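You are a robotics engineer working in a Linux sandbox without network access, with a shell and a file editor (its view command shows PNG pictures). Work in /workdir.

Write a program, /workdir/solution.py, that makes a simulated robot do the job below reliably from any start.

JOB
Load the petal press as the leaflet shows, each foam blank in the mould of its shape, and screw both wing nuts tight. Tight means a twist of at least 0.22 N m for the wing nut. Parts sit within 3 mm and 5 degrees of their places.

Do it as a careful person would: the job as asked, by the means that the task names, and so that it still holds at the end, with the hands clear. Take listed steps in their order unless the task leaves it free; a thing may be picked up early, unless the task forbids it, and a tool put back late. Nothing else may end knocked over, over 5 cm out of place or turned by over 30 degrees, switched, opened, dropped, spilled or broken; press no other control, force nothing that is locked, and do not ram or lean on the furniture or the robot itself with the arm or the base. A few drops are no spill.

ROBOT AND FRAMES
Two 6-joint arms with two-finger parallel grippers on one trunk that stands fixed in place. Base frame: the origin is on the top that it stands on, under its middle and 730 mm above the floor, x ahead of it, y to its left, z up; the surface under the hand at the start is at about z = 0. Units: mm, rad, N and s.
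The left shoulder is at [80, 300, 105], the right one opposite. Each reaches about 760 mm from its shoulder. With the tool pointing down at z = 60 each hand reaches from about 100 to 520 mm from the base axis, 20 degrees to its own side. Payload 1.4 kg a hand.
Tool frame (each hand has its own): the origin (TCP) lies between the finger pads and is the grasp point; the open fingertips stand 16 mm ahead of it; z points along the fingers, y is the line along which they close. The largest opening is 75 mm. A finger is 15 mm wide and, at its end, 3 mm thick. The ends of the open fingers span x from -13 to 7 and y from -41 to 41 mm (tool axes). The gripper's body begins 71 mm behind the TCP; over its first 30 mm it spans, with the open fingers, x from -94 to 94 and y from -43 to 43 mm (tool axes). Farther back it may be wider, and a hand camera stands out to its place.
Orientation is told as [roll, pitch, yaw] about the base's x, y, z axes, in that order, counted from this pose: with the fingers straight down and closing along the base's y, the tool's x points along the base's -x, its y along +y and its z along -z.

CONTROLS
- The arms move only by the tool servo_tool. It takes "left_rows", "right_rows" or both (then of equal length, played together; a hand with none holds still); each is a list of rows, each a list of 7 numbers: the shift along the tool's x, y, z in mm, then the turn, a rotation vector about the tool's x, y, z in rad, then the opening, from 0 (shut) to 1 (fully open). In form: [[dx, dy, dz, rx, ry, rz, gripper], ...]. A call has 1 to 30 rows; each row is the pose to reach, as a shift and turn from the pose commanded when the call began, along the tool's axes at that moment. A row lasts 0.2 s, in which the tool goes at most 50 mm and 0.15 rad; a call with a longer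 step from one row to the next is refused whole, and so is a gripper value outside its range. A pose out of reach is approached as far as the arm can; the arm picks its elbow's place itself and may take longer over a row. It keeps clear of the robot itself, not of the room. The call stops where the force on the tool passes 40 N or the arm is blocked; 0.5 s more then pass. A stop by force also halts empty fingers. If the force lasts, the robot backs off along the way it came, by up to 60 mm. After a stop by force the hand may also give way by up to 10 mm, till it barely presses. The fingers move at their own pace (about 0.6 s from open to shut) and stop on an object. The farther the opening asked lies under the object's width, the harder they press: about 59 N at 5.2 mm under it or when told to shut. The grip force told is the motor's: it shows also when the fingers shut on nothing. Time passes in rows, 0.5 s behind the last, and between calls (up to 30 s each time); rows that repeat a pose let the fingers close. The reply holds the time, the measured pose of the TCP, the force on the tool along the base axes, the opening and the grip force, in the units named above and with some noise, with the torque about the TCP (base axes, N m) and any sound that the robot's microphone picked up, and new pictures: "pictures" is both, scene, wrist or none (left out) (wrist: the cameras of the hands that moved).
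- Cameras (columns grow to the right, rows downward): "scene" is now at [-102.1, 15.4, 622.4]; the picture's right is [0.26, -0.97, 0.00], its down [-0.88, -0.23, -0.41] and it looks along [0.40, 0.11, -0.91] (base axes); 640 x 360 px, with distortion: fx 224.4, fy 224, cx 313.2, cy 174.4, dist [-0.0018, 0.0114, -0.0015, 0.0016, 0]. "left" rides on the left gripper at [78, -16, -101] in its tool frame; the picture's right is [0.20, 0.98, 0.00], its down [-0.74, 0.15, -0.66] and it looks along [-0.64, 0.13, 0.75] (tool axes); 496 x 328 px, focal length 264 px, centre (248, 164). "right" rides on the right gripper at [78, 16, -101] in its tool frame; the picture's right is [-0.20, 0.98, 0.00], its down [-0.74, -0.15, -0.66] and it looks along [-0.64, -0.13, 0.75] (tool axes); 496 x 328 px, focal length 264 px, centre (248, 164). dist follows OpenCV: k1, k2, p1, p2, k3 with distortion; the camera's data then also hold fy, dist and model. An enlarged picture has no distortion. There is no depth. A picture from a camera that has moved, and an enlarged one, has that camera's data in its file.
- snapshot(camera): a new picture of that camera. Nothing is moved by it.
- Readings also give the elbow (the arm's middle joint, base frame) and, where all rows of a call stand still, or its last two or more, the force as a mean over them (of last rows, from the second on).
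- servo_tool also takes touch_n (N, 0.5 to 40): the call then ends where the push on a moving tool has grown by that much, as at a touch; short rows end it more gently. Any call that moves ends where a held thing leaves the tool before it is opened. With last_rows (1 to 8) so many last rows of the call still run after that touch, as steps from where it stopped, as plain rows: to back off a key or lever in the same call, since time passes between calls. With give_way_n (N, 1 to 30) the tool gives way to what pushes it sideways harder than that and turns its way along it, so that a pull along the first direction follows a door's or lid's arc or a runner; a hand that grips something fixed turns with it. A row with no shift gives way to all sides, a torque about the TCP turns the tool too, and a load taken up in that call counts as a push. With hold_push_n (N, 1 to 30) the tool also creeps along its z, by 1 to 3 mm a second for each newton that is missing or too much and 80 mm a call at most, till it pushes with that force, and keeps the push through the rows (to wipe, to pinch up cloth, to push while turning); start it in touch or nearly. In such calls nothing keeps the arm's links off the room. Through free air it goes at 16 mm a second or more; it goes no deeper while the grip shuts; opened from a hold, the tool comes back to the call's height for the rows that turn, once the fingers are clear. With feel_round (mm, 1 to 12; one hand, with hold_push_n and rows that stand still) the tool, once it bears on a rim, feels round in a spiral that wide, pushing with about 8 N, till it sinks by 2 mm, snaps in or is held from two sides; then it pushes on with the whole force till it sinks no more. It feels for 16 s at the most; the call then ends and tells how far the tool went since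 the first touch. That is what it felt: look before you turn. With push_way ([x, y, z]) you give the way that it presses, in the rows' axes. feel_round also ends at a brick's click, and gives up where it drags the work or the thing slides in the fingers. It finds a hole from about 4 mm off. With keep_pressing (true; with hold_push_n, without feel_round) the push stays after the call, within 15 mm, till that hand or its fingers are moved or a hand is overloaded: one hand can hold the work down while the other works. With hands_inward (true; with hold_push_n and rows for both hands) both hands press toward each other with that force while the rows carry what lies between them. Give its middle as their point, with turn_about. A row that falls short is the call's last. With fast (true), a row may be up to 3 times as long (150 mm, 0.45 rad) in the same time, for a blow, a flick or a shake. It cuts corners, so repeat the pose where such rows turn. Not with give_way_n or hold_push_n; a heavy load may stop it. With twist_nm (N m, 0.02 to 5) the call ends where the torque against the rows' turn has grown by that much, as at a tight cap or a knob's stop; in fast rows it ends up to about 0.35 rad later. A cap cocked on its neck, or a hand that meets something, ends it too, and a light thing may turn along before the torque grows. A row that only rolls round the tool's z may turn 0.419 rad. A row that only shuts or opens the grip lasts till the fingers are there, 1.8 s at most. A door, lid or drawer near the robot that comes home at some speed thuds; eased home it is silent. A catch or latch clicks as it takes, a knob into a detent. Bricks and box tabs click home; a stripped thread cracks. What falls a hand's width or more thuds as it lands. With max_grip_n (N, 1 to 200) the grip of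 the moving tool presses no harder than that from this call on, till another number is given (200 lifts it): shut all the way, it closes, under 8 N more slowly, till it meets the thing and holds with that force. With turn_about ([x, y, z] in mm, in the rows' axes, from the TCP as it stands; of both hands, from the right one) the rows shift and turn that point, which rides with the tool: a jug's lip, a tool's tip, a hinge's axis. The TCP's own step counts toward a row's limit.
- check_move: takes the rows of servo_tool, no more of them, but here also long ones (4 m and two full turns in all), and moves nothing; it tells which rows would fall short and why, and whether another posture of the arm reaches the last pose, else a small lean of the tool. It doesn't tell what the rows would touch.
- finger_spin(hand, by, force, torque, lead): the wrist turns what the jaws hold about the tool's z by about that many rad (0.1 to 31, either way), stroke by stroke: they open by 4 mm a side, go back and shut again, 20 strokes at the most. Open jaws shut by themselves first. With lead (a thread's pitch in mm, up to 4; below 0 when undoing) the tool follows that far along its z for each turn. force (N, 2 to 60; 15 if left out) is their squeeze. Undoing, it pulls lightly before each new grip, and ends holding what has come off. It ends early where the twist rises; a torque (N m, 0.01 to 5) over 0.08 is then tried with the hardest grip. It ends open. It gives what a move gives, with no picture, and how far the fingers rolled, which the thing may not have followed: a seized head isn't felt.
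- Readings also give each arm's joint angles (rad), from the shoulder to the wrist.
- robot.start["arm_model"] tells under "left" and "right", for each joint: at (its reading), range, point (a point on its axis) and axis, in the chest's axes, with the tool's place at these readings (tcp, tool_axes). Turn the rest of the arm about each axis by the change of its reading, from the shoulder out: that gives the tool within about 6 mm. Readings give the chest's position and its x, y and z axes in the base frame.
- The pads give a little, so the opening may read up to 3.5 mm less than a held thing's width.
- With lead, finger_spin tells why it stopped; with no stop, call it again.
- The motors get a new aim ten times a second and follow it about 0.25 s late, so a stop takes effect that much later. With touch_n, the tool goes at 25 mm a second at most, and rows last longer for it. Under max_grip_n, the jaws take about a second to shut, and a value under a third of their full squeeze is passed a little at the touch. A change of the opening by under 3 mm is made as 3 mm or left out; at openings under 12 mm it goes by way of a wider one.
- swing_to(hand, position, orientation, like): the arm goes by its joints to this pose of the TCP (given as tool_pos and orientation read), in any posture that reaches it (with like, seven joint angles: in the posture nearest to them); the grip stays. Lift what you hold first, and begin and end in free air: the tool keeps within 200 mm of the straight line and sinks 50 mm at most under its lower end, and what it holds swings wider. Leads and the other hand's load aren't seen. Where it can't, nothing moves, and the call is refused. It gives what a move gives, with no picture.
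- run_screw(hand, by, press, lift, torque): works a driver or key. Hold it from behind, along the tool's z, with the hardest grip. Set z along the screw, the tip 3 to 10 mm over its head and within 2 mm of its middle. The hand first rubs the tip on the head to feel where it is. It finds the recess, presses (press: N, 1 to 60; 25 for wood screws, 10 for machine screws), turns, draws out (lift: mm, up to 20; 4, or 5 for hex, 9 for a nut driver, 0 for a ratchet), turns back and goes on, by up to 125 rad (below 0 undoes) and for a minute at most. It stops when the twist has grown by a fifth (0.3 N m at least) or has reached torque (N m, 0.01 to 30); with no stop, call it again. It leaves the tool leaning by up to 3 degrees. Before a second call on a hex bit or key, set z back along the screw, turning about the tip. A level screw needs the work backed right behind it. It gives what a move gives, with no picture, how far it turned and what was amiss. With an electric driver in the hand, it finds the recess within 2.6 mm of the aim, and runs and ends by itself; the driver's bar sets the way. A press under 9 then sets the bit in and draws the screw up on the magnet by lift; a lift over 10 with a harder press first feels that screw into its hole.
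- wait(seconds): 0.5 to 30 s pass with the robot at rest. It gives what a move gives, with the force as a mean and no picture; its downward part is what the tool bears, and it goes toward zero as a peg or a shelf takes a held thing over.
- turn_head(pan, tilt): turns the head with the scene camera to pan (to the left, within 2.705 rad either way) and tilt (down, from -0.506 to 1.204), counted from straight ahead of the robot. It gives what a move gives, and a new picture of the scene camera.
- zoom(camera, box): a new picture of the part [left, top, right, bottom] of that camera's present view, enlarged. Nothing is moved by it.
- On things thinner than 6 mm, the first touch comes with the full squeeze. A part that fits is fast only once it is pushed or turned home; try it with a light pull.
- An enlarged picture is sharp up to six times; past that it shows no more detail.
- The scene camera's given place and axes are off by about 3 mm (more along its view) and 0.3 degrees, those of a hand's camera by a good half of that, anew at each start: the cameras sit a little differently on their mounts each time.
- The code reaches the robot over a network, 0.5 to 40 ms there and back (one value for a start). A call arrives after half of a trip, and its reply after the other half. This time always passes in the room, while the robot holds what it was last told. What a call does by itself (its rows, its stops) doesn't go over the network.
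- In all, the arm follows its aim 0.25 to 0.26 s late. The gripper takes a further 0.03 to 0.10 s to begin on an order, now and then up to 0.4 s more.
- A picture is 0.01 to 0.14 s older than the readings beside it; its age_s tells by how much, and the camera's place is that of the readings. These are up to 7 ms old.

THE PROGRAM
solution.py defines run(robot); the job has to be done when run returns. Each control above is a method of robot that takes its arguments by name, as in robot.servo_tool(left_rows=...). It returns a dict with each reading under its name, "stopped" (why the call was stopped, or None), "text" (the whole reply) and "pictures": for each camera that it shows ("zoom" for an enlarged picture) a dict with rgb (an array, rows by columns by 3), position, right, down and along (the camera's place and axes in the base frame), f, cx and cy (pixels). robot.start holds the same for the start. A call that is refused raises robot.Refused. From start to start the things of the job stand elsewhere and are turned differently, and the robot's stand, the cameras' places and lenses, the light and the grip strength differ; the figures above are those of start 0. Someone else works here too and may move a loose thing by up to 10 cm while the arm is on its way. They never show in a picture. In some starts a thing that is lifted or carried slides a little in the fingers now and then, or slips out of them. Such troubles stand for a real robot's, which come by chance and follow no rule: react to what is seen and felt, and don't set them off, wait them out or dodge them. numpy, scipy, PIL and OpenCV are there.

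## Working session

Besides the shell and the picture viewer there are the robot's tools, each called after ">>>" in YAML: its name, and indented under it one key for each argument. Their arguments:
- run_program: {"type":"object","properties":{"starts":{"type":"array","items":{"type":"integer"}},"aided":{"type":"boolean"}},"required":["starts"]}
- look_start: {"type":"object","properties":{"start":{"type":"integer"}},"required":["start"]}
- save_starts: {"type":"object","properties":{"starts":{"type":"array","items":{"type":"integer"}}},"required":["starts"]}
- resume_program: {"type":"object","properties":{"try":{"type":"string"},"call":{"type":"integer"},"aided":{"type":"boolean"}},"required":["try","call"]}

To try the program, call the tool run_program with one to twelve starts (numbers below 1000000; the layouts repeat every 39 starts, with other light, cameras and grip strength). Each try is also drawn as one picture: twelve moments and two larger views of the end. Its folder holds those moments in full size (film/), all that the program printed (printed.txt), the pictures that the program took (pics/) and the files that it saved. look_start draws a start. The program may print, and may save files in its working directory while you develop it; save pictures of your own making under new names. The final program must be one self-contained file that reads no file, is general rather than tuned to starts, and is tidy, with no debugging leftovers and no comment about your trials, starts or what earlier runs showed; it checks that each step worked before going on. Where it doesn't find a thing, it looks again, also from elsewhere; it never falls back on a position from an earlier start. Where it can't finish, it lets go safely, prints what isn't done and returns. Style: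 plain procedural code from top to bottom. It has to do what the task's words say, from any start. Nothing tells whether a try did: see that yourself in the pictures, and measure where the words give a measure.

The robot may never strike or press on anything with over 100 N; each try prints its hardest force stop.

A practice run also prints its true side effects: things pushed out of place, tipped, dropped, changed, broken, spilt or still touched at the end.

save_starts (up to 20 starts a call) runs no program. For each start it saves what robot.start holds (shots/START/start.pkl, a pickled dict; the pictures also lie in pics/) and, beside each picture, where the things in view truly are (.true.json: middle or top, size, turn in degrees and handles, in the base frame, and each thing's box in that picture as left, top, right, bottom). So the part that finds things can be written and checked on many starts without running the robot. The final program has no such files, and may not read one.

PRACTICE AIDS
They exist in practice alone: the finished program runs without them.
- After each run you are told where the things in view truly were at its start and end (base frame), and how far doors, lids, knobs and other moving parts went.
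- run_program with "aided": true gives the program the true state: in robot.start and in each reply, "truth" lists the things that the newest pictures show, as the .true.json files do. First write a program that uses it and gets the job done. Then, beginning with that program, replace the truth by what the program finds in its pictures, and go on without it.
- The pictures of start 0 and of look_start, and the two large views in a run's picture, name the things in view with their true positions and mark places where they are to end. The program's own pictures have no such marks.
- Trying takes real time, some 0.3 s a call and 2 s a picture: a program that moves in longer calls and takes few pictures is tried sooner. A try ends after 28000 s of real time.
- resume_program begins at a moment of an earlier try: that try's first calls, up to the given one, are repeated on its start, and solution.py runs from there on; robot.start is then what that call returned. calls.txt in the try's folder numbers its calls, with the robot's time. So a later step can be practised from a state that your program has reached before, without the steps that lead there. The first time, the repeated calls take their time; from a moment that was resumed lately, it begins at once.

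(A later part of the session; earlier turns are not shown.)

View /workdir/pics/all20.png

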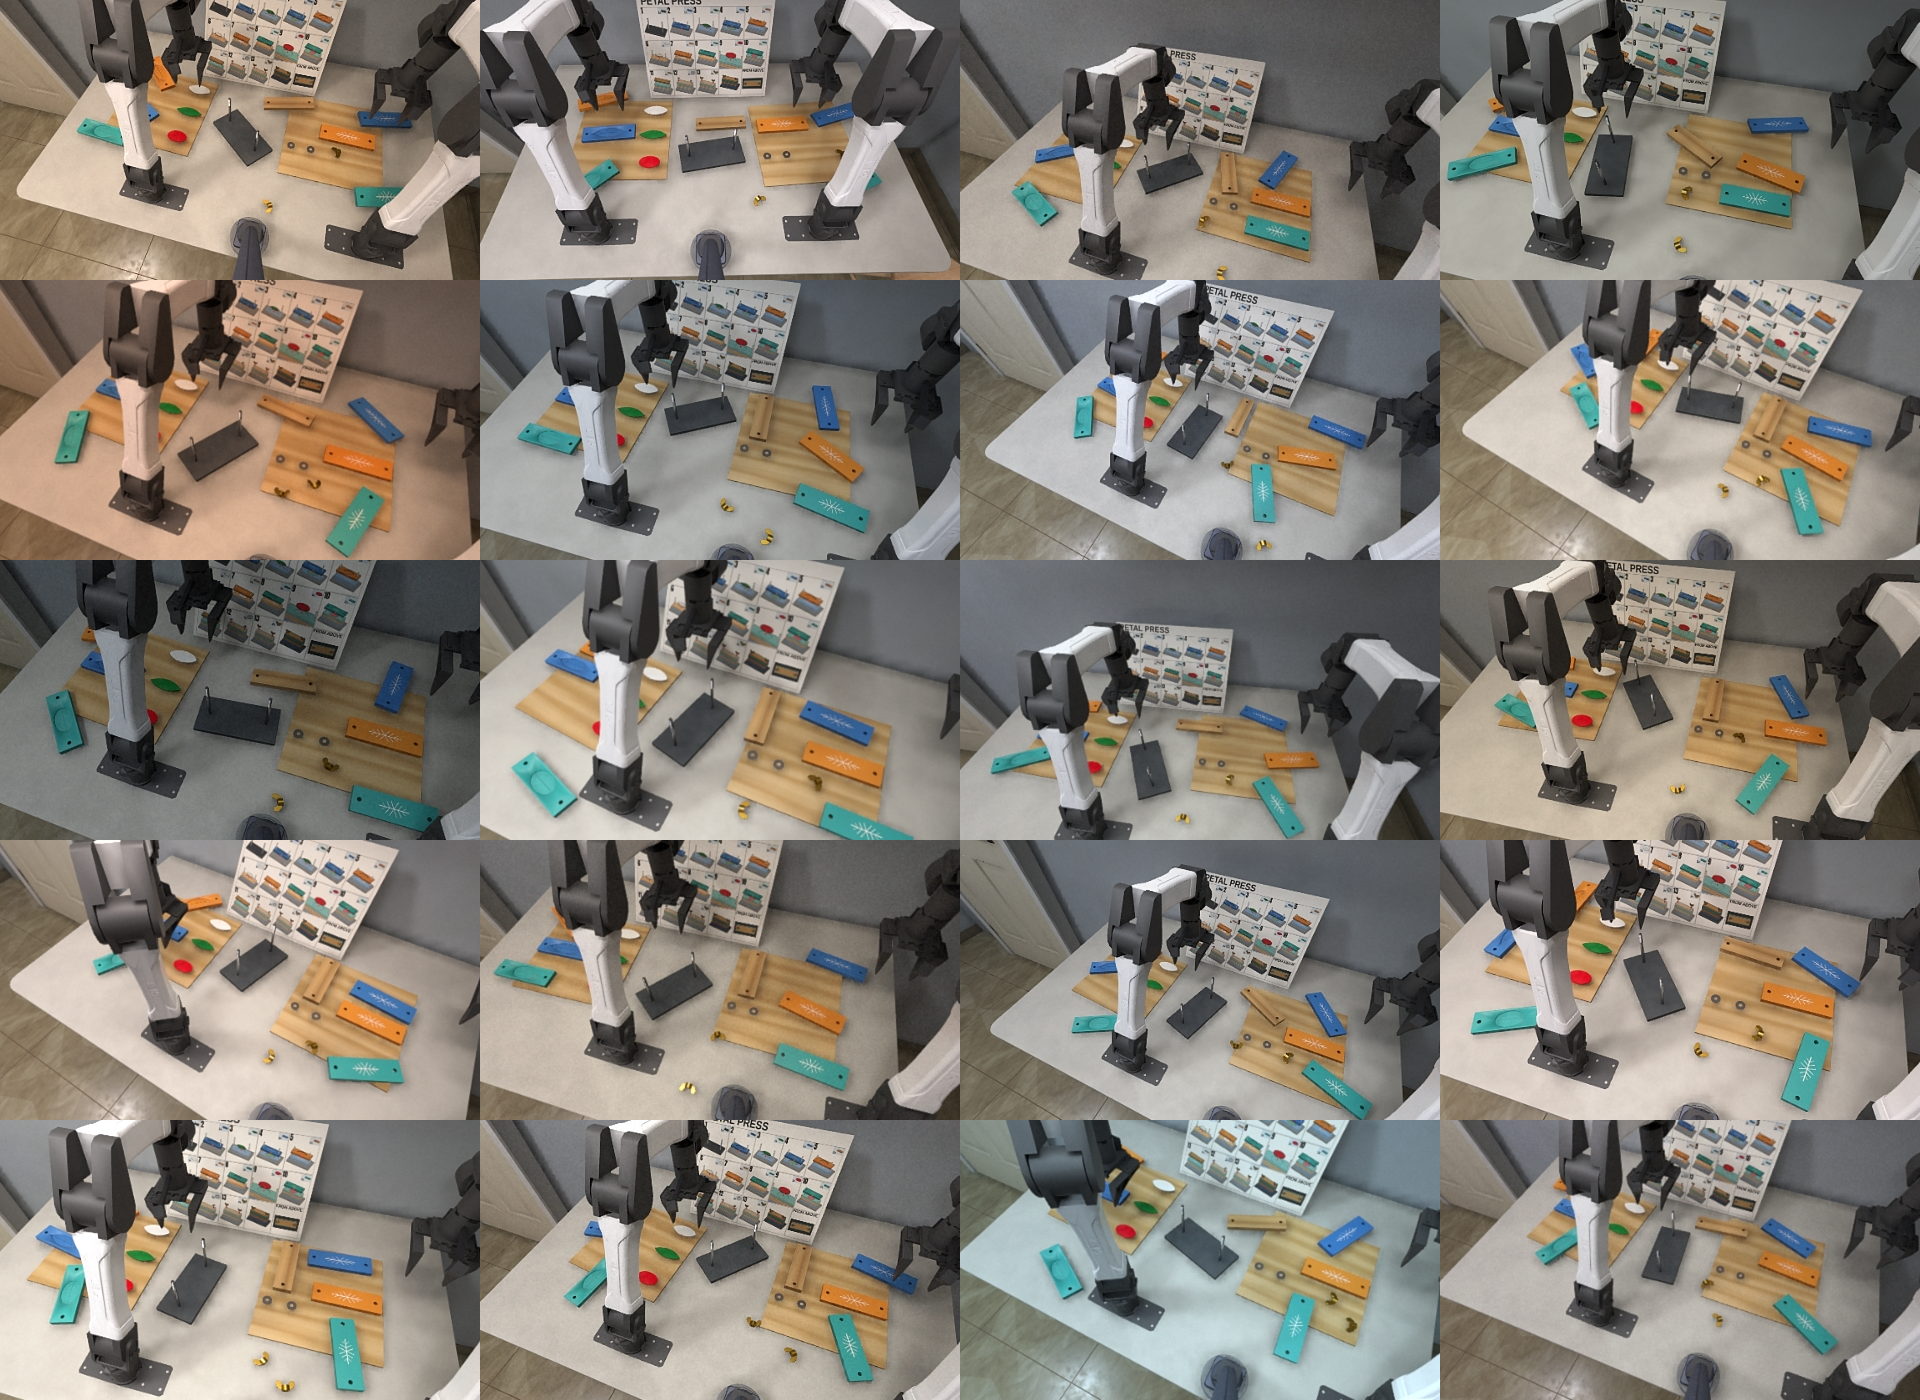

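```bash
cd /workdir; cat > solution.py <<'E'
import numpy as np, cv2, pickle
def proj(p,X):
    d=np.array(X,float)-p['position']; z=d@p['along']
    return np.array([p['cx']+p['f']*(d@p['right'])/z, p['cy']+p['f']*(d@p['down'])/z])
def run(robot):
    out={}
    r=robot.swing_to(hand='left',position=[120,560,200],orientation=[0,-0.3,1.3]); print(r['text'])
    r=robot.swing_to(hand='right',position=[60,-560,200],orientation=[0,-0.3,-1.5]); print(r['text'])
    r=robot.turn_head(pan=0,tilt=0.9); s=r['pictures']['scene']; out['h']=s
    print(r['truth'])
    th=r['truth']['things'] if isinstance(r['truth'],dict) else r['truth']
    for i,t in enumerate(th):
        u,v=proj(s,t['centre']); w=max(t['size'])*0.19+3
        if t['name']=='parts board': continue
        if t['name']=='leaflet':
            for a in range(3):
              for b in range(3):
                x=u+(a-1)*38; y=v+(b-1)*24+4
                out[f'leaf{a}{b}']=robot.zoom(camera='scene',box=[x-26,y-15,x+26,y+15])['pictures']['zoom']
            continue
        z=robot.zoom(camera='scene',box=[u-w,v-w*.56,u+w,v+w*.56]); out[f"{i}{t['name']}"]=z['pictures']['zoom']
    pickle.dump(out,open('out.pkl','wb'))
E
```

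```text
(no output)
```

>>> run_program:
  starts: [1]
  aided: true

```text
start 1: the program ran to its end; ended at 5 s after 18 calls; force stops 0; side effects: none; picture: runs/004_start1/film.png
truly, at the start (base frame, mm): press base middle [302.0, -7.0, 59.0], turned -80.0 degrees; petal mould middle [385.0, 331.0, 12.0], turned 95.0 degrees; leaf blank middle [375.0, 185.0, 16.0], turned -90.0 degrees; mould cover middle [455.0, -445.0, 12.0], turned 108.0 degrees; petal mould middle [536.0, 380.0, 12.0], turned -69.0 degrees; lily blank middle [480.0, 185.0, 16.0], turned -90.0 degrees; mould cover middle [412.0, -248.0, 12.0], turned 93.0 degrees; petal mould middle [205.0, 355.0, 11.0], turned 130.0 degrees; tulip blank middle [270.0, 185.0, 16.0], turned -90.0 degrees; mould cover middle [181.0, -419.0, 10.0], turned -67.0 degrees; clamp bar middle [425.0, -40.0, 7.0], turned -87.0 degrees; washer middle [286.0, -181.0, 15.0], turned 94.0 degrees; washer middle [290.0, -243.0, 15.0], turned 94.0 degrees; wing nut middle [141.0, -141.0, 9.0], turned -57.0 degrees; wing nut middle [288.0, -415.0, 15.0], turned -166.0 degrees; parts board middle [375.0, 285.0, 7.0], turned -90.0 degrees
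truly, at the end (base frame, mm): press base middle [302.0, -7.0, 59.0], turned -80.0 degrees; petal mould middle [385.0, 331.0, 12.0], turned 95.0 degrees; leaf blank middle [375.0, 185.0, 16.0], turned -90.0 degrees; mould cover middle [455.0, -445.0, 12.0], turned 108.0 degrees; petal mould middle [536.0, 380.0, 12.0], turned -69.0 degrees; lily blank middle [480.0, 185.0, 16.0], turned -90.0 degrees; mould cover middle [412.0, -248.0, 12.0], turned 93.0 degrees; petal mould middle [205.0, 355.0, 11.0], turned 130.0 degrees; tulip blank middle [270.0, 185.0, 16.0], turned -90.0 degrees; mould cover middle [181.0, -419.0, 10.0], turned -67.0 degrees; clamp bar middle [425.0, -40.0, 7.0], turned -87.0 degrees; washer middle [286.0, -181.0, 15.0], turned 94.0 degrees; washer middle [290.0, -243.0, 15.0], turned 94.0 degrees; wing nut middle [141.0, -141.0, 9.0], turned -57.0 degrees; wing nut middle [288.0, -415.0, 15.0], turned -166.0 degrees; parts board middle [375.0, 285.0, 7.0], turned -90.0 degrees
rque: [0.03, -0.01, -0.09]
right_width: 75.0
right_gripper_force: 0.1
right_joint angles: [-1.564, -0.098, 0.0, 1.604, 1.349, 1.569, -0.058]
right_elbow: [60.0, -294.0, 368.1]
chest position: [0.2, 0.1, 105.0]
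chest axes: [[1.0, -0.0001, 0.0], [0.0001, 1.0, 0.0], [0.0, 0.0, 1.0]]
head pan, tilt: [-0.023, 1.089]
[{'name': 'press base', 'centre': [302.0, -7.0, 59.0], 'size': [200.0, 100.0, 118.0], 'yaw': -80.0, 'tilt': 0, 'foot_top_z': [0.0, 118.0]}, {'name': 'petal mould', 'centre': [385.0, 331.0, 12.0], 'size': [170.0, 56.0, 12.0], 'yaw': 95.0, 'tilt': 0, 'foot_top_z': [6.0, 18.0]}, {'name': 'leaf blank', 'centre': [375.0, 185.0, 16.0], 'size': [89.0, 34.0, 3.0], 'yaw': -90.0, 'tilt': 0, 'foot_top_z': [14.0, 17.0]}, {'name': 'mould cover', 'centre': [455.0, -445.0, 12.0], 'size': [170.0, 56.0, 12.0], 'yaw': 108.0, 'tilt': 0, 'foot_top_z': [6.0, 18.0]}, {'name': 'petal mould', 'centre': [536.0, 380.0, 12.0], 'size': [170.0, 56.0, 12.0], 'yaw': -69.0, 'tilt': 6, 'foot_top_z': [0.0, 24.0]}, {'name': 'lily blank', 'centre': [480.0, 185.0, 16.0], 'size': [81.0, 39.0, 3.0], 'yaw': -90.0, 'tilt': 0, 'foot_top_z': [14.0, 17.0]}, {'name': 'mould cover', 'centre': [412.0, -248.0, 12.0], 'size': [170.0, 56.0, 12.0], 'yaw': 93.0, 'tilt': 0, 'foot_top_z': [6.0, 18.0]}, {'name': 'petal mould', 'centre': [205.0, 355.0, 11.0], 'size': [170.0, 56.0, 12.0], 'yaw': 130.0, 'tilt': 4, 'foot_top_z': [0.0, 23.0]}, {'name': 'tulip blank', 'centre': [270.0, 185.0, 16.0], 'size': [65.0, 42.0, 3.0], 'yaw': -90.0, 'tilt': 0, 'foot_top_z': [14.0, 17.0]}, {'name': 'mould cover', 'centre': [181.0, -419.0, 10.0], 'size': [170.0, 56.0, 12.0], 'yaw': -67.0, 'tilt': 5, 'foot_top_z': [0.0, 21.0]}, {'name': 'clamp bar', 'centre': [425.0, -40.0, 7.0], 'size': [170.0, 48.0, 14.0], 'yaw': -87.0, 'tilt': 0, 'foot_top_z': [0.0, 14.0]}, {'name': 'washer', 'centre': [286.0, -181.0, 15.0], 'size': [24.0, 24.0, 2.0], 'yaw': 94.0, 'tilt': 0, 'foot_top_z': [14.0, 16.0]}, {'name': 'washer', 'centre': [290.0, -243.0, 15.0], 'size':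 [24.0, 24.0, 2.0], 'yaw': 94.0, 'tilt': 0, 'foot_top_z': [14.0, 16.0]}, {'name': 'wing nut', 'centre': [141.0, -141.0, 9.0], 'size': [40.0, 17.0, 22.0], 'yaw': -57.0, 'tilt': 90, 'foot_top_z': [0.0, 17.0]}, {'name': 'wing nut', 'centre': [288.0, -415.0, 15.0], 'size': [40.0, 17.0, 22.0], 'yaw': -166.0, 'tilt': 90, 'foot_top_z': [6.0, 23.0]}, {'name': 'parts board', 'centre': [375.0, 285.0, 7.0], 'size': [310.0, 320.0, 14.0], 'yaw': -90.0, 'tilt': 0, 'foot_top_z': [0.0, 14.0]}]
```

```bash
cd /workdir; cat > mont.py <<'E'
import cv2,numpy as np
def mont(ims,fn,cols=3,w=640,labels=None,rgb=True):
    out=[]
    h=max(int(round(i.shape[0]*w/i.shape[1])) for i in ims)
    for k,i in enumerate(ims):
        if i.ndim==2: i=np.dstack([i]*3)
        j=cv2.resize(i,(w,int(round(i.shape[0]*w/i.shape[1]))),interpolation=cv2.INTER_AREA if w<i.shape[1] else cv2.INTER_CUBIC)
        c=np.zeros((h,w,3),np.uint8); c[:j.shape[0]]=j[...,::-1] if rgb else j
        if labels: cv2.putText(c,str(labels[k]),(4,16),0,0.55,(0,255,255),1,cv2.LINE_AA)
        out.append(c)
    while len(out)%cols: out.append(np.zeros_like(out[0]))
    cv2.imwrite(fn,np.vstack([np.hstack(out[i:i+cols]) for i in range(0,len(out),cols)]))
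E
python3 - <<'E'
import pickle; from mont import mont
o=pickle.load(open('runs/004_start1/out.pkl','rb'))
ks=list(o); print(ks)
ks=[k for k in ks if k not in('0press base','12washer','6mould cover','9mould cover')]
mont([o[k]['rgb'] for k in ks],'pics/m.png',3,560,ks)
E
```

```text
['h', '0press base', '1petal mould', '2leaf blank', '3mould cover', '4petal mould', '5lily blank', '6mould cover', '7petal mould', '8tulip blank', '9mould cover', '10clamp bar', '11washer', '12washer', '13wing nut', '14wing nut']
```

View /workdir/pics/m.png

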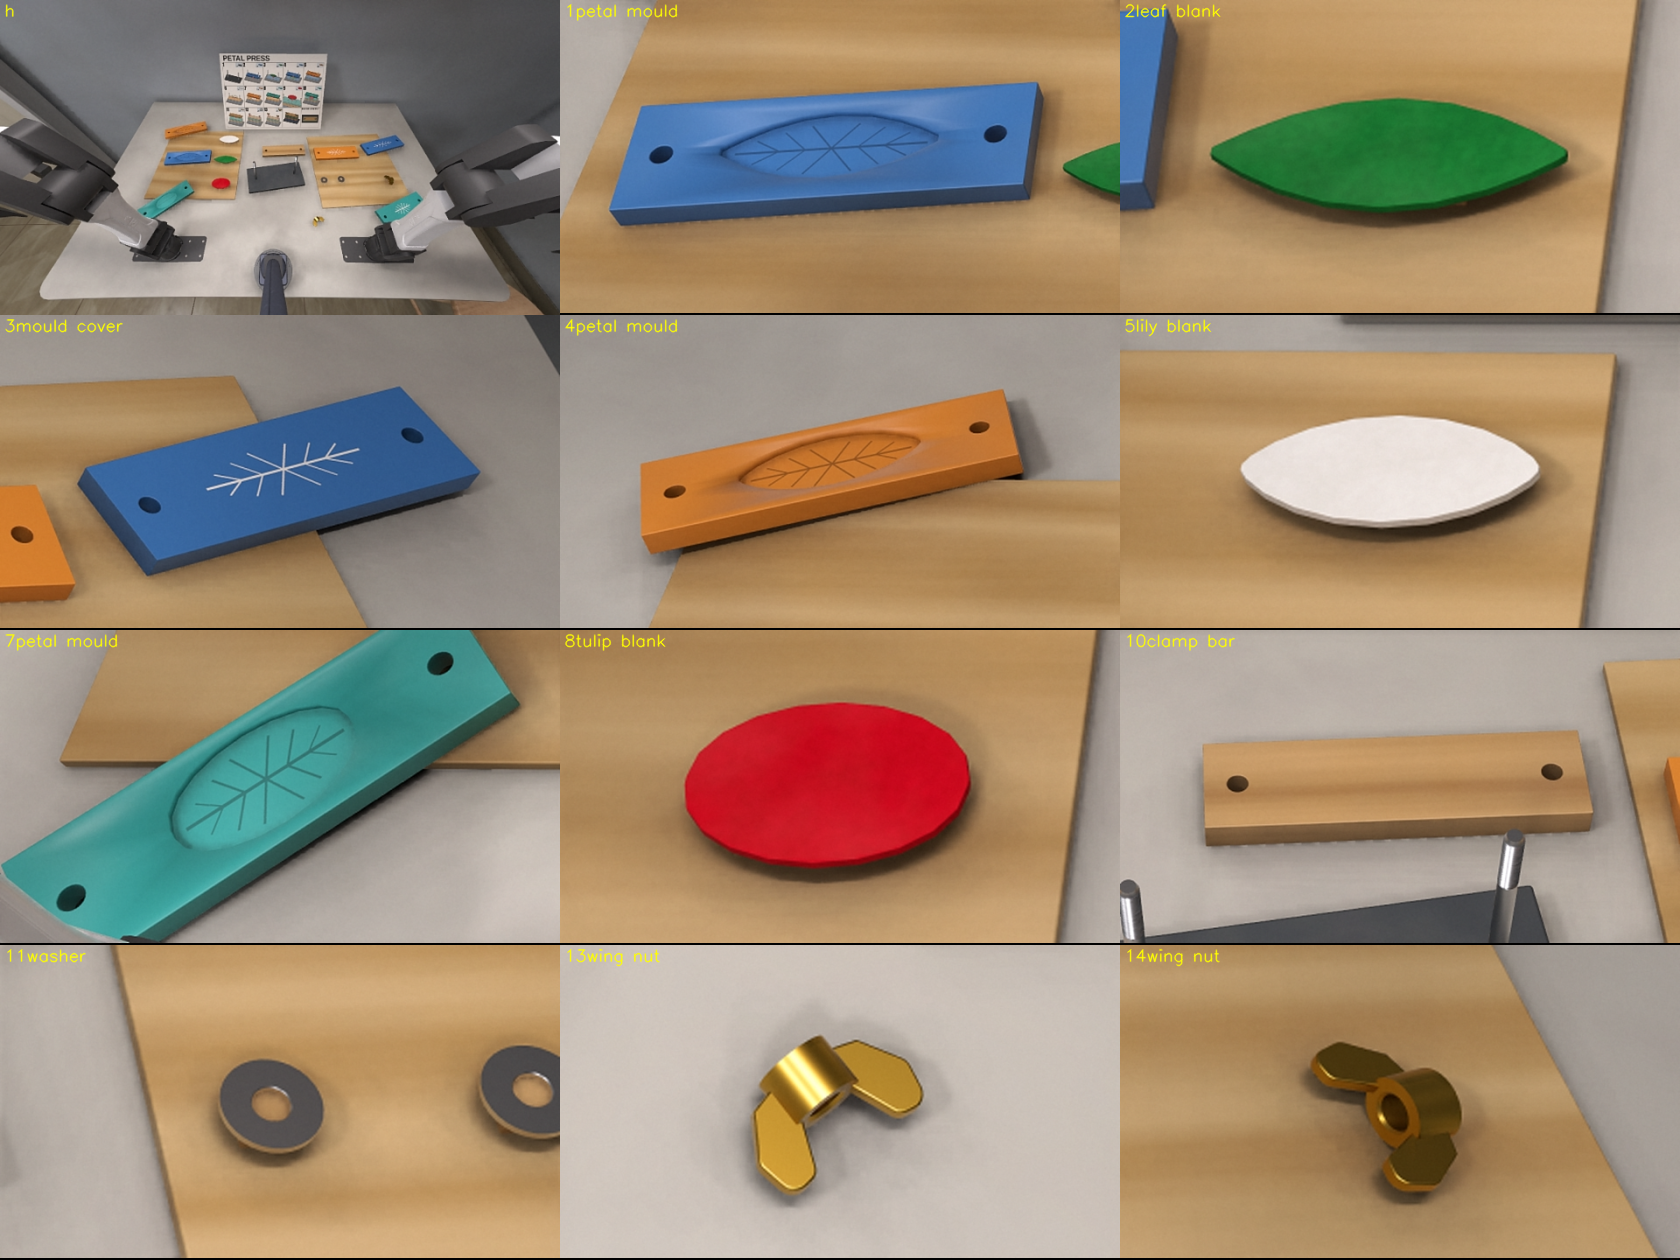

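```bash
cd /workdir; mkdir -p src; cat > src/kin0.py <<'E'
import numpy as np, cv2, pickle
from scipy.spatial.transform import Rotation
from types import SimpleNamespace
np.set_printoptions(precision=2,suppress=True,linewidth=170)
DOWN=np.diag([-1.,1.,-1.])
def rot(v): return cv2.Rodrigues(np.asarray(v,float))[0]
def rotvec(R): return Rotation.from_matrix(R).as_rotvec()
def pose(p,R=np.eye(3)):
    T=np.eye(4); T[:3,:3]=R; T[:3,3]=p; return T
def inv(T): return pose(-T[:3,:3].T@T[:3,3],T[:3,:3].T)
def rpy(o): return Rotation.from_euler('xyz',o).as_matrix()@DOWN
def to_rpy(R): return [float(a) for a in Rotation.from_matrix(R@DOWN).as_euler('xyz')]
def arm_of(start,hand):
    m=start['arm_model'][hand]; k=[0,1,3,4,5,6]; c=np.array(start['chest position'])
    ax=np.array(m['axis'])[k]; ax/=np.linalg.norm(ax,axis=1)[:,None]
    u,_,vt=np.linalg.svd(np.array(m['tool_axes']).T)
    return SimpleNamespace(at=np.array(m['at'])[k],lo=np.array(m['range'])[k,0],hi=np.array(m['range'])[k,1],pt=np.array(m['point'])[k]+c,ax=ax,M=pose(np.array(m['tcp'])+c,u@vt))
def fk(a,q,full=False):
    T=np.eye(4); P=[];A=[]
    for i in range(6):
        P.append(T[:3,:3]@a.pt[i]+T[:3,3]); A.append(T[:3,:3]@a.ax[i])
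        R=rot(a.ax[i]*(q[i]-a.at[i])); T=T@pose(a.pt[i]-R@a.pt[i],R)
    T=T@a.M
    return (T,np.array(P),np.array(A)) if full else T
def ik(a,T,q0,n=60):
    q=np.array(q0,float)
    for _ in range(n):
        F,P,A=fk(a,q,True)
        e=np.r_[T[:3,3]-F[:3,3],200*rotvec(T[:3,:3]@F[:3,:3].T)]
        if np.abs(e).max()<0.02: break
        J=np.vstack([np.cross(A,F[:3,3]-P).T,200*A.T])
        d=np.linalg.solve(J.T@J+25*np.eye(6),J.T@e); d*=min(1,0.4/np.abs(d).max())
        q=np.clip(q+d,a.lo,a.hi)
    return q,np.abs(e).max()
def cam_T(p): return pose(p['position'],np.array([p['right'],p['down'],p['along']]).T)
def proj(p,X):
    d=np.asarray(X,float)-p['position']; z=d@p['along']
    x=(d@p['right'])/z; y=(d@p['down'])/z
    if 'dist' in p:
        k1,k2,p1,p2,k3=p['dist']; r=x*x+y*y; g=1+k1*r+k2*r*r+k3*r**3
        x,y=x*g+2*p1*x*y+p2*(r+2*x*x),y*g+p1*(r+2*y*y)+2*p2*x*y
    return np.stack([p['cx']+p['f']*x,p['cy']+p.get('fy',p['f'])*y],-1)
def ray(p,uv):
    uv=np.asarray(uv,float)
    d=((uv[...,:1]-p['cx'])/p['f'])*p['right']+((uv[...,1:]-p['cy'])/p.get('fy',p['f']))*p['down']+p['along']
    return d/np.linalg.norm(d,axis=-1,keepdims=True)
def on_z(p,uv,z):
    d=ray(p,uv); return p['position']+d*((z-p['position'][2])/d[...,2:])
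def tool(r,h): return pose(r[h+'_tool_pos'],rpy(r[h+'_orientation']))
def joints(r,h): return np.array(r[h+'_joint angles'])[[0,1,3,4,5,6]]
E
cat > src/mot0.py <<'E'
S=SimpleNamespace()
def init(robot):
    S.robot=robot; S.r=robot.start; S.cmd={h:tool(S.r,h) for h in('left','right')}; S.grip={'left':1.,'right':1.}
def servo(h,T,speed=40,hold=0,grip=None,**kw):
    if grip is not None: S.grip[h]=grip
    D=inv(S.cmd[h])@T; w=rotvec(D[:3,:3]); d=D[:3,3]
    n=int(max(1,np.ceil(np.linalg.norm(d)/speed),np.ceil(np.linalg.norm(w)/0.14)))
    rows=[[*(d*(i+1)/n),*(w*(i+1)/n),S.grip[h]] for i in range(n)]; rows+=[rows[-1]]*hold
    S.r=S.robot.servo_tool(**{h+'_rows':[[float(x) for x in r] for r in rows]},**kw); S.cmd[h]=T
    if S.r['stopped']: print('STOP',S.r['stopped']); S.cmd[h]=tool(S.r,h)
    return S.r
def err(h,T):
    M=tool(S.r,h); return np.r_[T[:3,3]-M[:3,3],np.degrees(rotvec(T[:3,:3]@M[:3,:3].T))]
def swing(h,T):
    S.r=S.robot.swing_to(hand=h,position=[float(x) for x in T[:3,3]],orientation=to_rpy(T[:3,:3])); S.cmd[h]=T
E
python3 - <<'E'
exec(open('src/kin0.py').read())
st=pickle.load(open('shots/5/start.pkl','rb'))
a=arm_of(st,'left')
print(a.at,a.lo,a.hi,a.pt,a.ax,a.M,sep='\n')
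T,P,A=fk(a,[0,0,np.pi/2,np.pi/2,np.pi/2,0],True); print(T,P,A,sep='\n')
b=arm_of(st,'right'); T,P,A=fk(b,[0,0,np.pi/2,np.pi/2,np.pi/2,0],True); print(T,P,A,sep='\n')
for h in('left','right'):
  for s in (0,5,7):
    st=pickle.load(open(f'shots/{s}/start.pkl','rb')); print(h,(inv(tool(st,h))@cam_T(st['pictures'][h]))[:3].ravel(),st['pictures'][h]['f'])
# reach map: max radius by z, roll, tilt
for z in (15,30,60,100,120,140,160,180):
    o=[]
    for yaw in (0,45,90,115):
        ok=[r for r in range(60,600,10) if ik(a,pose([60+r,300,z],rpy([0,0,np.radians(yaw)])),a.at)[1]<0.5]
        o.append((min(ok),max(ok)) if ok else None)
    for pit in (10,20,30,45):
        ok=[r for r in range(60,760,10) if ik(a,pose([60+r,300,z],rpy([0,-np.radians(pit),0])),a.at)[1]<0.5]
        o.append((min(ok),max(ok)) if ok else None)
    print(z,o)
E
```

```text
[0.01 0.43 1.3  1.4  1.56 0.01]
[-2.58 -1.54  0.03 -1.54  0.03 -2.06]
[3.02 2.06 3.05 1.54 3.11 2.06]
[[ 60.  299.9  63.9]
 [ 80.  299.7 104.8]
 [191.  298.8 344.4]
 [442.5 296.7 362.9]
 [482.  296.4 288.9]
 [442.5 296.3 253.6]]
[[ 0.    0.   -1.  ]
 [ 0.01  1.    0.  ]
 [ 0.01  1.    0.  ]
 [ 0.01  1.    0.  ]
 [ 1.   -0.01 -0.  ]
 [ 0.    0.01  1.  ]]
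[[ -1.    -0.    -0.   398.4 ]
 [ -0.     1.    -0.01 294.9 ]
 [  0.    -0.01  -1.   122.6 ]
 [  0.     0.     0.     1.  ]]
[[ -1.    -0.     0.   280.93]
 [ -0.     1.    -0.   299.93]
 [ -0.    -0.    -1.   188.55]
 [  0.     0.     0.     1.  ]]
[[ 60.   299.9   63.9 ]
 [ 80.   299.87 104.8 ]
 [ 79.99 299.9  368.86]
 [324.93 299.91 428.88]
 [364.46 299.94 354.89]
 [324.97 299.86 319.58]]
[[ 0.  0. -1.]
 [ 0.  1.  0.]
 [ 0.  1. -0.]
 [ 0.  1. -0.]
 [ 1. -0.  0.]
 [-0.  0.  1.]]
[[  -1.      0.      0.    280.96]
 [   0.      1.     -0.   -300.14]
 [  -0.     -0.     -1.    188.5 ]
 [   0.      0.      0.      1.  ]]
[[  60.   -300.1    63.9 ]
 [  80.   -300.07  104.8 ]
 [  79.93 -300.12  368.81]
 [ 324.93 -300.12  428.83]
 [ 364.51 -300.15  354.89]
 [ 324.94 -300.07  319.52]]
[[ 0.  0.  1.]
 [-0.  1.  0.]
 [-0.  1. -0.]
 [-0.  1.  0.]
 [-1. -0. -0.]
 [ 0. -0. -1.]]
left [   0.2    -0.74   -0.64   77.67    0.98    0.15    0.13  -16.61   -0.     -0.66    0.75 -101.6 ] 263.7
left [   0.2    -0.74   -0.64   77.35    0.98    0.15    0.13  -16.88    0.     -0.66    0.75 -101.54] 263.7
left [   0.2    -0.74   -0.64   76.86    0.98    0.15    0.13  -16.69   -0.     -0.66    0.75 -101.6 ] 263.7
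right [  -0.2    -0.74   -0.64   77.65    0.98   -0.15   -0.13   15.66   -0.     -0.66    0.75 -100.79] 263.7
right [  -0.2    -0.74   -0.64   77.27    0.98   -0.15   -0.13   15.9     0.     -0.66    0.75 -100.85] 263.7
right [  -0.2    -0.74   -0.64   77.12    0.98   -0.15   -0.13   16.08   -0.     -0.66    0.75 -100.79] 263.7
15 [(60, 460), (60, 470), (60, 500), (60, 520), (60, 510), (60, 550), (60, 590), (130, 660)]
30 [(60, 460), (60, 470), (60, 500), (60, 520), (60, 500), (60, 550), (60, 590), (120, 660)]
60 [(60, 440), (60, 450), (60, 480), (60, 500), (60, 490), (60, 530), (60, 580), (100, 650)]
100 [(60, 410), (60, 420), (70, 450), (90, 470), (60, 470), (60, 520), (60, 560), (70, 630)]
120 [(60, 390), (70, 400), (90, 430), (110, 450), (60, 450), (60, 510), (60, 550), (60, 620)]
140 [(90, 360), (100, 370), (120, 400), (140, 420), (70, 440), (60, 490), (60, 540), (60, 610)]
160 [(130, 320), (140, 330), (160, 360), (180, 380), (90, 410), (70, 480), (60, 530), (60, 600)]
180 [(210, 230), (220, 240), (250, 270), (270, 290), (120, 380), (90, 460), (70, 510), (60, 590)]
```

```bash
cd /workdir; cat > exp.py <<'E'
def run(robot):
    init(robot); out=[]
    swing('right',pose([60,-560,200],rpy([0,-0.3,-1.5])))
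    th={t['name']:t for t in robot.start['truth']}; c=np.array(th['press base']['centre'])
    a=arm_of(robot.start,'left')
    swing('left',pose([120,560,200],rpy([0,-0.3,1.3])))
    s=robot.turn_head(pan=0.3,tilt=1.0)['pictures']['scene']; u,v=proj(s,c)
    zs=robot.zoom(camera='scene',box=[u-53,v-30,u+53,v+30])['pictures']['zoom']
    swing('left',pose([330,250,190],rpy([0,-0.3,0])))
    rng=np.random.default_rng(0)
    while len(out)<30:
        R=rpy([rng.uniform(-.15,.15),rng.uniform(-.35,0.05),rng.uniform(-2,1.2)])
        z=rng.uniform(150,200)
        # the wrist camera aims at the press
        al=R@np.array([-0.64+0.22,0.1,0.75+0.15]); cp=np.array([c[0],c[1],50])-al/al[2]*(50-z-100)
        p=cp-R@[77,-16,-101]+rng.uniform(-15,15,3)
        T=pose(p,R)
        if p[0]>500 or p[2]<150 or ik(a,T,a.at)[1]>0.1: continue
        servo('left',T); e0=err('left',T)
        r=robot.wait(seconds=0.5); S.r=r; e1=err('left',T)
        pic=robot.snapshot(camera='left')['pictures']['left']
        print(e0,e1,r['left_contact_force'],r['time_s'])
        out.append(dict(r={k:v for k,v in r.items() if k!='pictures'},pic=pic,cmd=T))
    pickle.dump(dict(out=out,zs=zs,start=robot.start),open('out.pkl','wb'))
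    T=pose([330,250,150],rpy([0,0,0])); servo('left',T); print('small steps'); 
    for ax in range(3):
        p0=tool(S.r,'left')[:3,3]; o=[]
        for d in [1]*6+[-1]*10+[1]*4:
            T=T.copy(); T[ax,3]+=d; servo('left',T); o.append(tool(S.r,'left')[ax,3]-p0[ax])
        print(np.array(o),err('left',T))
E
cat src/kin0.py src/mot0.py exp.py > solution.py
```

```text
(no output)
```

>>> run_program:
  starts: [5]
  aided: true

```text
start 5: the program ran to its end; ended at 146 s after 156 calls; force stops 0; side effects: none; picture: runs/005_start5/film.png
truly, at the start (base frame, mm): press base middle [402.0, 188.0, 59.0], turned 120.0 degrees; petal mould middle [364.0, 551.0, 12.0], turned -93.0 degrees; leaf blank middle [354.0, 389.0, 16.0], turned -93.0 degrees; mould cover middle [526.0, -174.0, 12.0], turned -169.0 degrees; petal mould middle [508.0, 588.0, 12.0], turned -68.0 degrees; lily blank middle [459.0, 383.0, 16.0], turned -93.0 degrees; mould cover middle [353.0, -195.0, 12.0], turned 57.0 degrees; petal mould middle [208.0, 572.0, 12.0], turned -93.0 degrees; tulip blank middle [250.0, 395.0, 16.0], turned -93.0 degrees; mould cover middle [202.0, -201.0, 11.0], turned -101.0 degrees; clamp bar middle [440.0, 5.0, 13.0], turned 0.0 degrees; washer middle [315.0, 35.0, 15.0], turned 90.0 degrees; washer middle [315.0, -27.0, 15.0], turned 90.0 degrees; wing nut middle [142.0, 45.0, 9.0], turned 57.0 degrees; wing nut middle [91.0, -64.0, 9.0], turned 168.0 degrees; parts board middle [360.0, 489.0, 7.0], turned -93.0 degrees
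truly, at the end (base frame, mm): press base middle [402.0, 188.0, 59.0], turned 120.0 degrees; petal mould middle [364.0, 551.0, 12.0], turned -93.0 degrees; leaf blank middle [354.0, 389.0, 16.0], turned -93.0 degrees; mould cover middle [526.0, -174.0, 12.0], turned -169.0 degrees; petal mould middle [508.0, 588.0, 12.0], turned -68.0 degrees; lily blank middle [459.0, 383.0, 16.0], turned -93.0 degrees; mould cover middle [353.0, -195.0, 12.0], turned 57.0 degrees; petal mould middle [208.0, 572.0, 12.0], turned -93.0 degrees; tulip blank middle [250.0, 395.0, 16.0], turned -93.0 degrees; mould cover middle [202.0, -201.0, 11.0], turned -101.0 degrees; clamp bar middle [440.0, 5.0, 13.0], turned 0.0 degrees; washer middle [315.0, 35.0, 15.0], turned 90.0 degrees; washer middle [315.0, -27.0, 15.0], turned 90.0 degrees; wing nut middle [142.0, 45.0, 9.0], turned 57.0 degrees; wing nut middle [91.0, -64.0, 9.0], turned 168.0 degrees; parts board middle [360.0, 489.0, 7.0], turned -93.0 degrees
8  0.85  4.11 -0.92 -1.19 -2.45] [ 0.12  0.15  4.11 -0.79 -1.07 -0.15] [4.0, -1.0, 2.0] 37.8
[ 1.66  0.7  -1.76  1.1  -0.84 -2.09] [ 1.96 -0.8  -1.46  0.35 -0.62 -0.76] [3.8, -0.2, 4.0] 40.4
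[ 3.54 -3.55  1.65 -0.88  0.56  2.67] [ 2.54 -2.55  1.35 -0.45  0.53  0.73] [-3.9, 2.2, -4.5] 44.1
[ 0.14  1.99 -3.95  1.33  0.61 -2.64] [-0.46  0.99 -4.05  0.91  0.58 -0.45] [0.9, -1.4, 0.4] 48.1
[-0.74  1.05 -0.53  0.18  0.16  3.01] [-1.54  2.45 -0.43  0.45  0.26  0.87] [1.0, -1.2, 0.9] 51.0
[ 0.9   0.88  0.46 -0.73 -1.39 -2.88] [-0.    1.08  1.26 -0.75 -1.02 -0.13] [4.3, -0.9, 2.5] 54.4
[ 0.89 -0.09 -0.48  1.05  0.56 -2.71] [ 1.09 -0.49 -0.38  0.75  0.29 -0.55] [-4.6, 1.1, -3.3] 57.5
[-0.66  1.22  4.17 -0.11 -0.67  2.87] [ 0.04  1.02  4.07 -0.02 -0.54  0.22] [-1.2, 2.5, -4.3] 62.1
[-1.09  0.7  -5.8   0.07  1.64 -3.08] [-1.29  0.9  -5.2  -0.17  1.5  -0.48] [-2.7, -0.5, -1.7] 66.2
[ 1.53 -1.74  0.57  0.46 -0.17  3.21] [ 3.03 -2.34  0.47  0.35  0.1   0.27] [-3.1, 3.7, -4.4] 70.2
[ 2.36 -0.42  1.53 -0.32  0.75 -3.21] [ 2.46 -0.42  0.33 -0.33  0.45 -0.25] [-4.8, 0.5, -4.7] 73.9
[-1.69  2.14  7.97 -0.32 -1.53  3.23] [-1.19  1.84  7.47 -0.44 -1.    0.47] [-0.7, 2.0, -3.1] 77.2
[ 0.9  -0.36 -1.85 -0.26  0.96 -3.27] [-0.3  -0.46 -1.85 -0.23  1.14 -0.22] [-2.7, -0.2, -0.8] 80.6
[ 1.53 -1.47  0.73 -0.83 -1.24  2.71] [-0.17  0.23  0.83 -0.21 -0.95  0.26] [4.5, -0.2, 3.8] 83.7
[-0.52 -0.33 -0.28  1.03  0.77  2.91] [ 2.58 -1.73 -0.88  0.83  0.22  0.28] [-4.4, 3.7, -4.3] 86.2
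[-6.61  4.73  2.2   0.1   0.95 -2.78] [-5.61  2.53  2.   -0.16  0.45 -0.26] [2.9, -2.6, 2.1] 89.2
[ 8.14 -4.2   1.03 -0.35 -1.35  2.52] [ 6.54 -2.9   1.23 -0.16 -0.82  0.16] [-3.6, 3.8, -3.5] 92.4
[ 1.64  1.99  0.54  0.36 -1.03 -2.43] [ 0.84  1.09  0.94 -0.04 -0.86 -0.66] [4.0, -1.6, 3.3] 94.7
[ 4.28  0.38  0.77 -0.43  0.3  -2.99] [ 3.58  0.38  1.07 -0.15  0.09 -0.19] [-3.6, 1.6, -3.3] 97.1
[-4.15  2.16  1.4   0.17 -0.11  1.71] [-4.45  2.26  1.4   0.29 -0.13  0.37] [2.5, -1.4, 0.2] 99.9
[-0.53 -0.1   1.29 -0.63  0.93  0.92] [ 0.17  0.2  -0.61 -0.35  0.89  0.66] [-4.1, 1.9, -4.0] 102.1
small steps
[ 0.9  0.9  0.9  0.9  0.9  1.   1.   0.9  0.9  0.9  0.1 -0.5 -1.5 -2.5 -3.3 -4.2 -4.2 -4.2 -4.2 -4.1] [ 2.6  -0.4   2.   -0.4  -0.86 -0.17]
[ 0.   0.3  1.6  2.8  4.4  4.5  4.5  4.4  3.9  3.1  2.8  2.2  1.7  0.4  0.3 -0.8 -0.8 -0.6 -0.2 -0.2] [ 2.1  -0.2   1.3  -0.4  -0.74  0.  ]
[ 0.1  0.2  0.3  0.4  0.9  1.5  1.9  1.9  1.9  1.8  1.8  1.7  1.7  1.7  0.4 -0.8 -0.9 -0.9 -1.2 -1.1] [ 0.7  -0.5   2.4  -0.29 -0.4   0.  ]
```

```bash
cd /workdir; python3 - <<'E'
exec(open('src/kin0.py').read()); from mont import mont
o=pickle.load(open('runs/005_start5/out.pkl','rb'))
def draw(p):
    im=p['rgb'].copy(); T=pose([402,188,0],rot([0,0,np.radians(120)]))
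    c=np.array([[100,50,12],[-100,50,12],[-100,-50,12],[100,-50,12]])@T[:3,:3].T+T[:3,3]
    cv2.polylines(im,[proj(p,c).round().astype(np.int32)],True,(0,255,0),1)
    for s in(-68,68):
        c=np.array([[s,0,12],[s,0,118]])@T[:3,:3].T+T[:3,3]
        cv2.polylines(im,[proj(p,c).round().astype(np.int32)],False,(255,0,0),1)
    return im
mont([draw(o['zs'])]+[draw(x['pic']) for x in o['out'][:8]],'pics/m.png',3,496)
E
```

```text
(no output)
```

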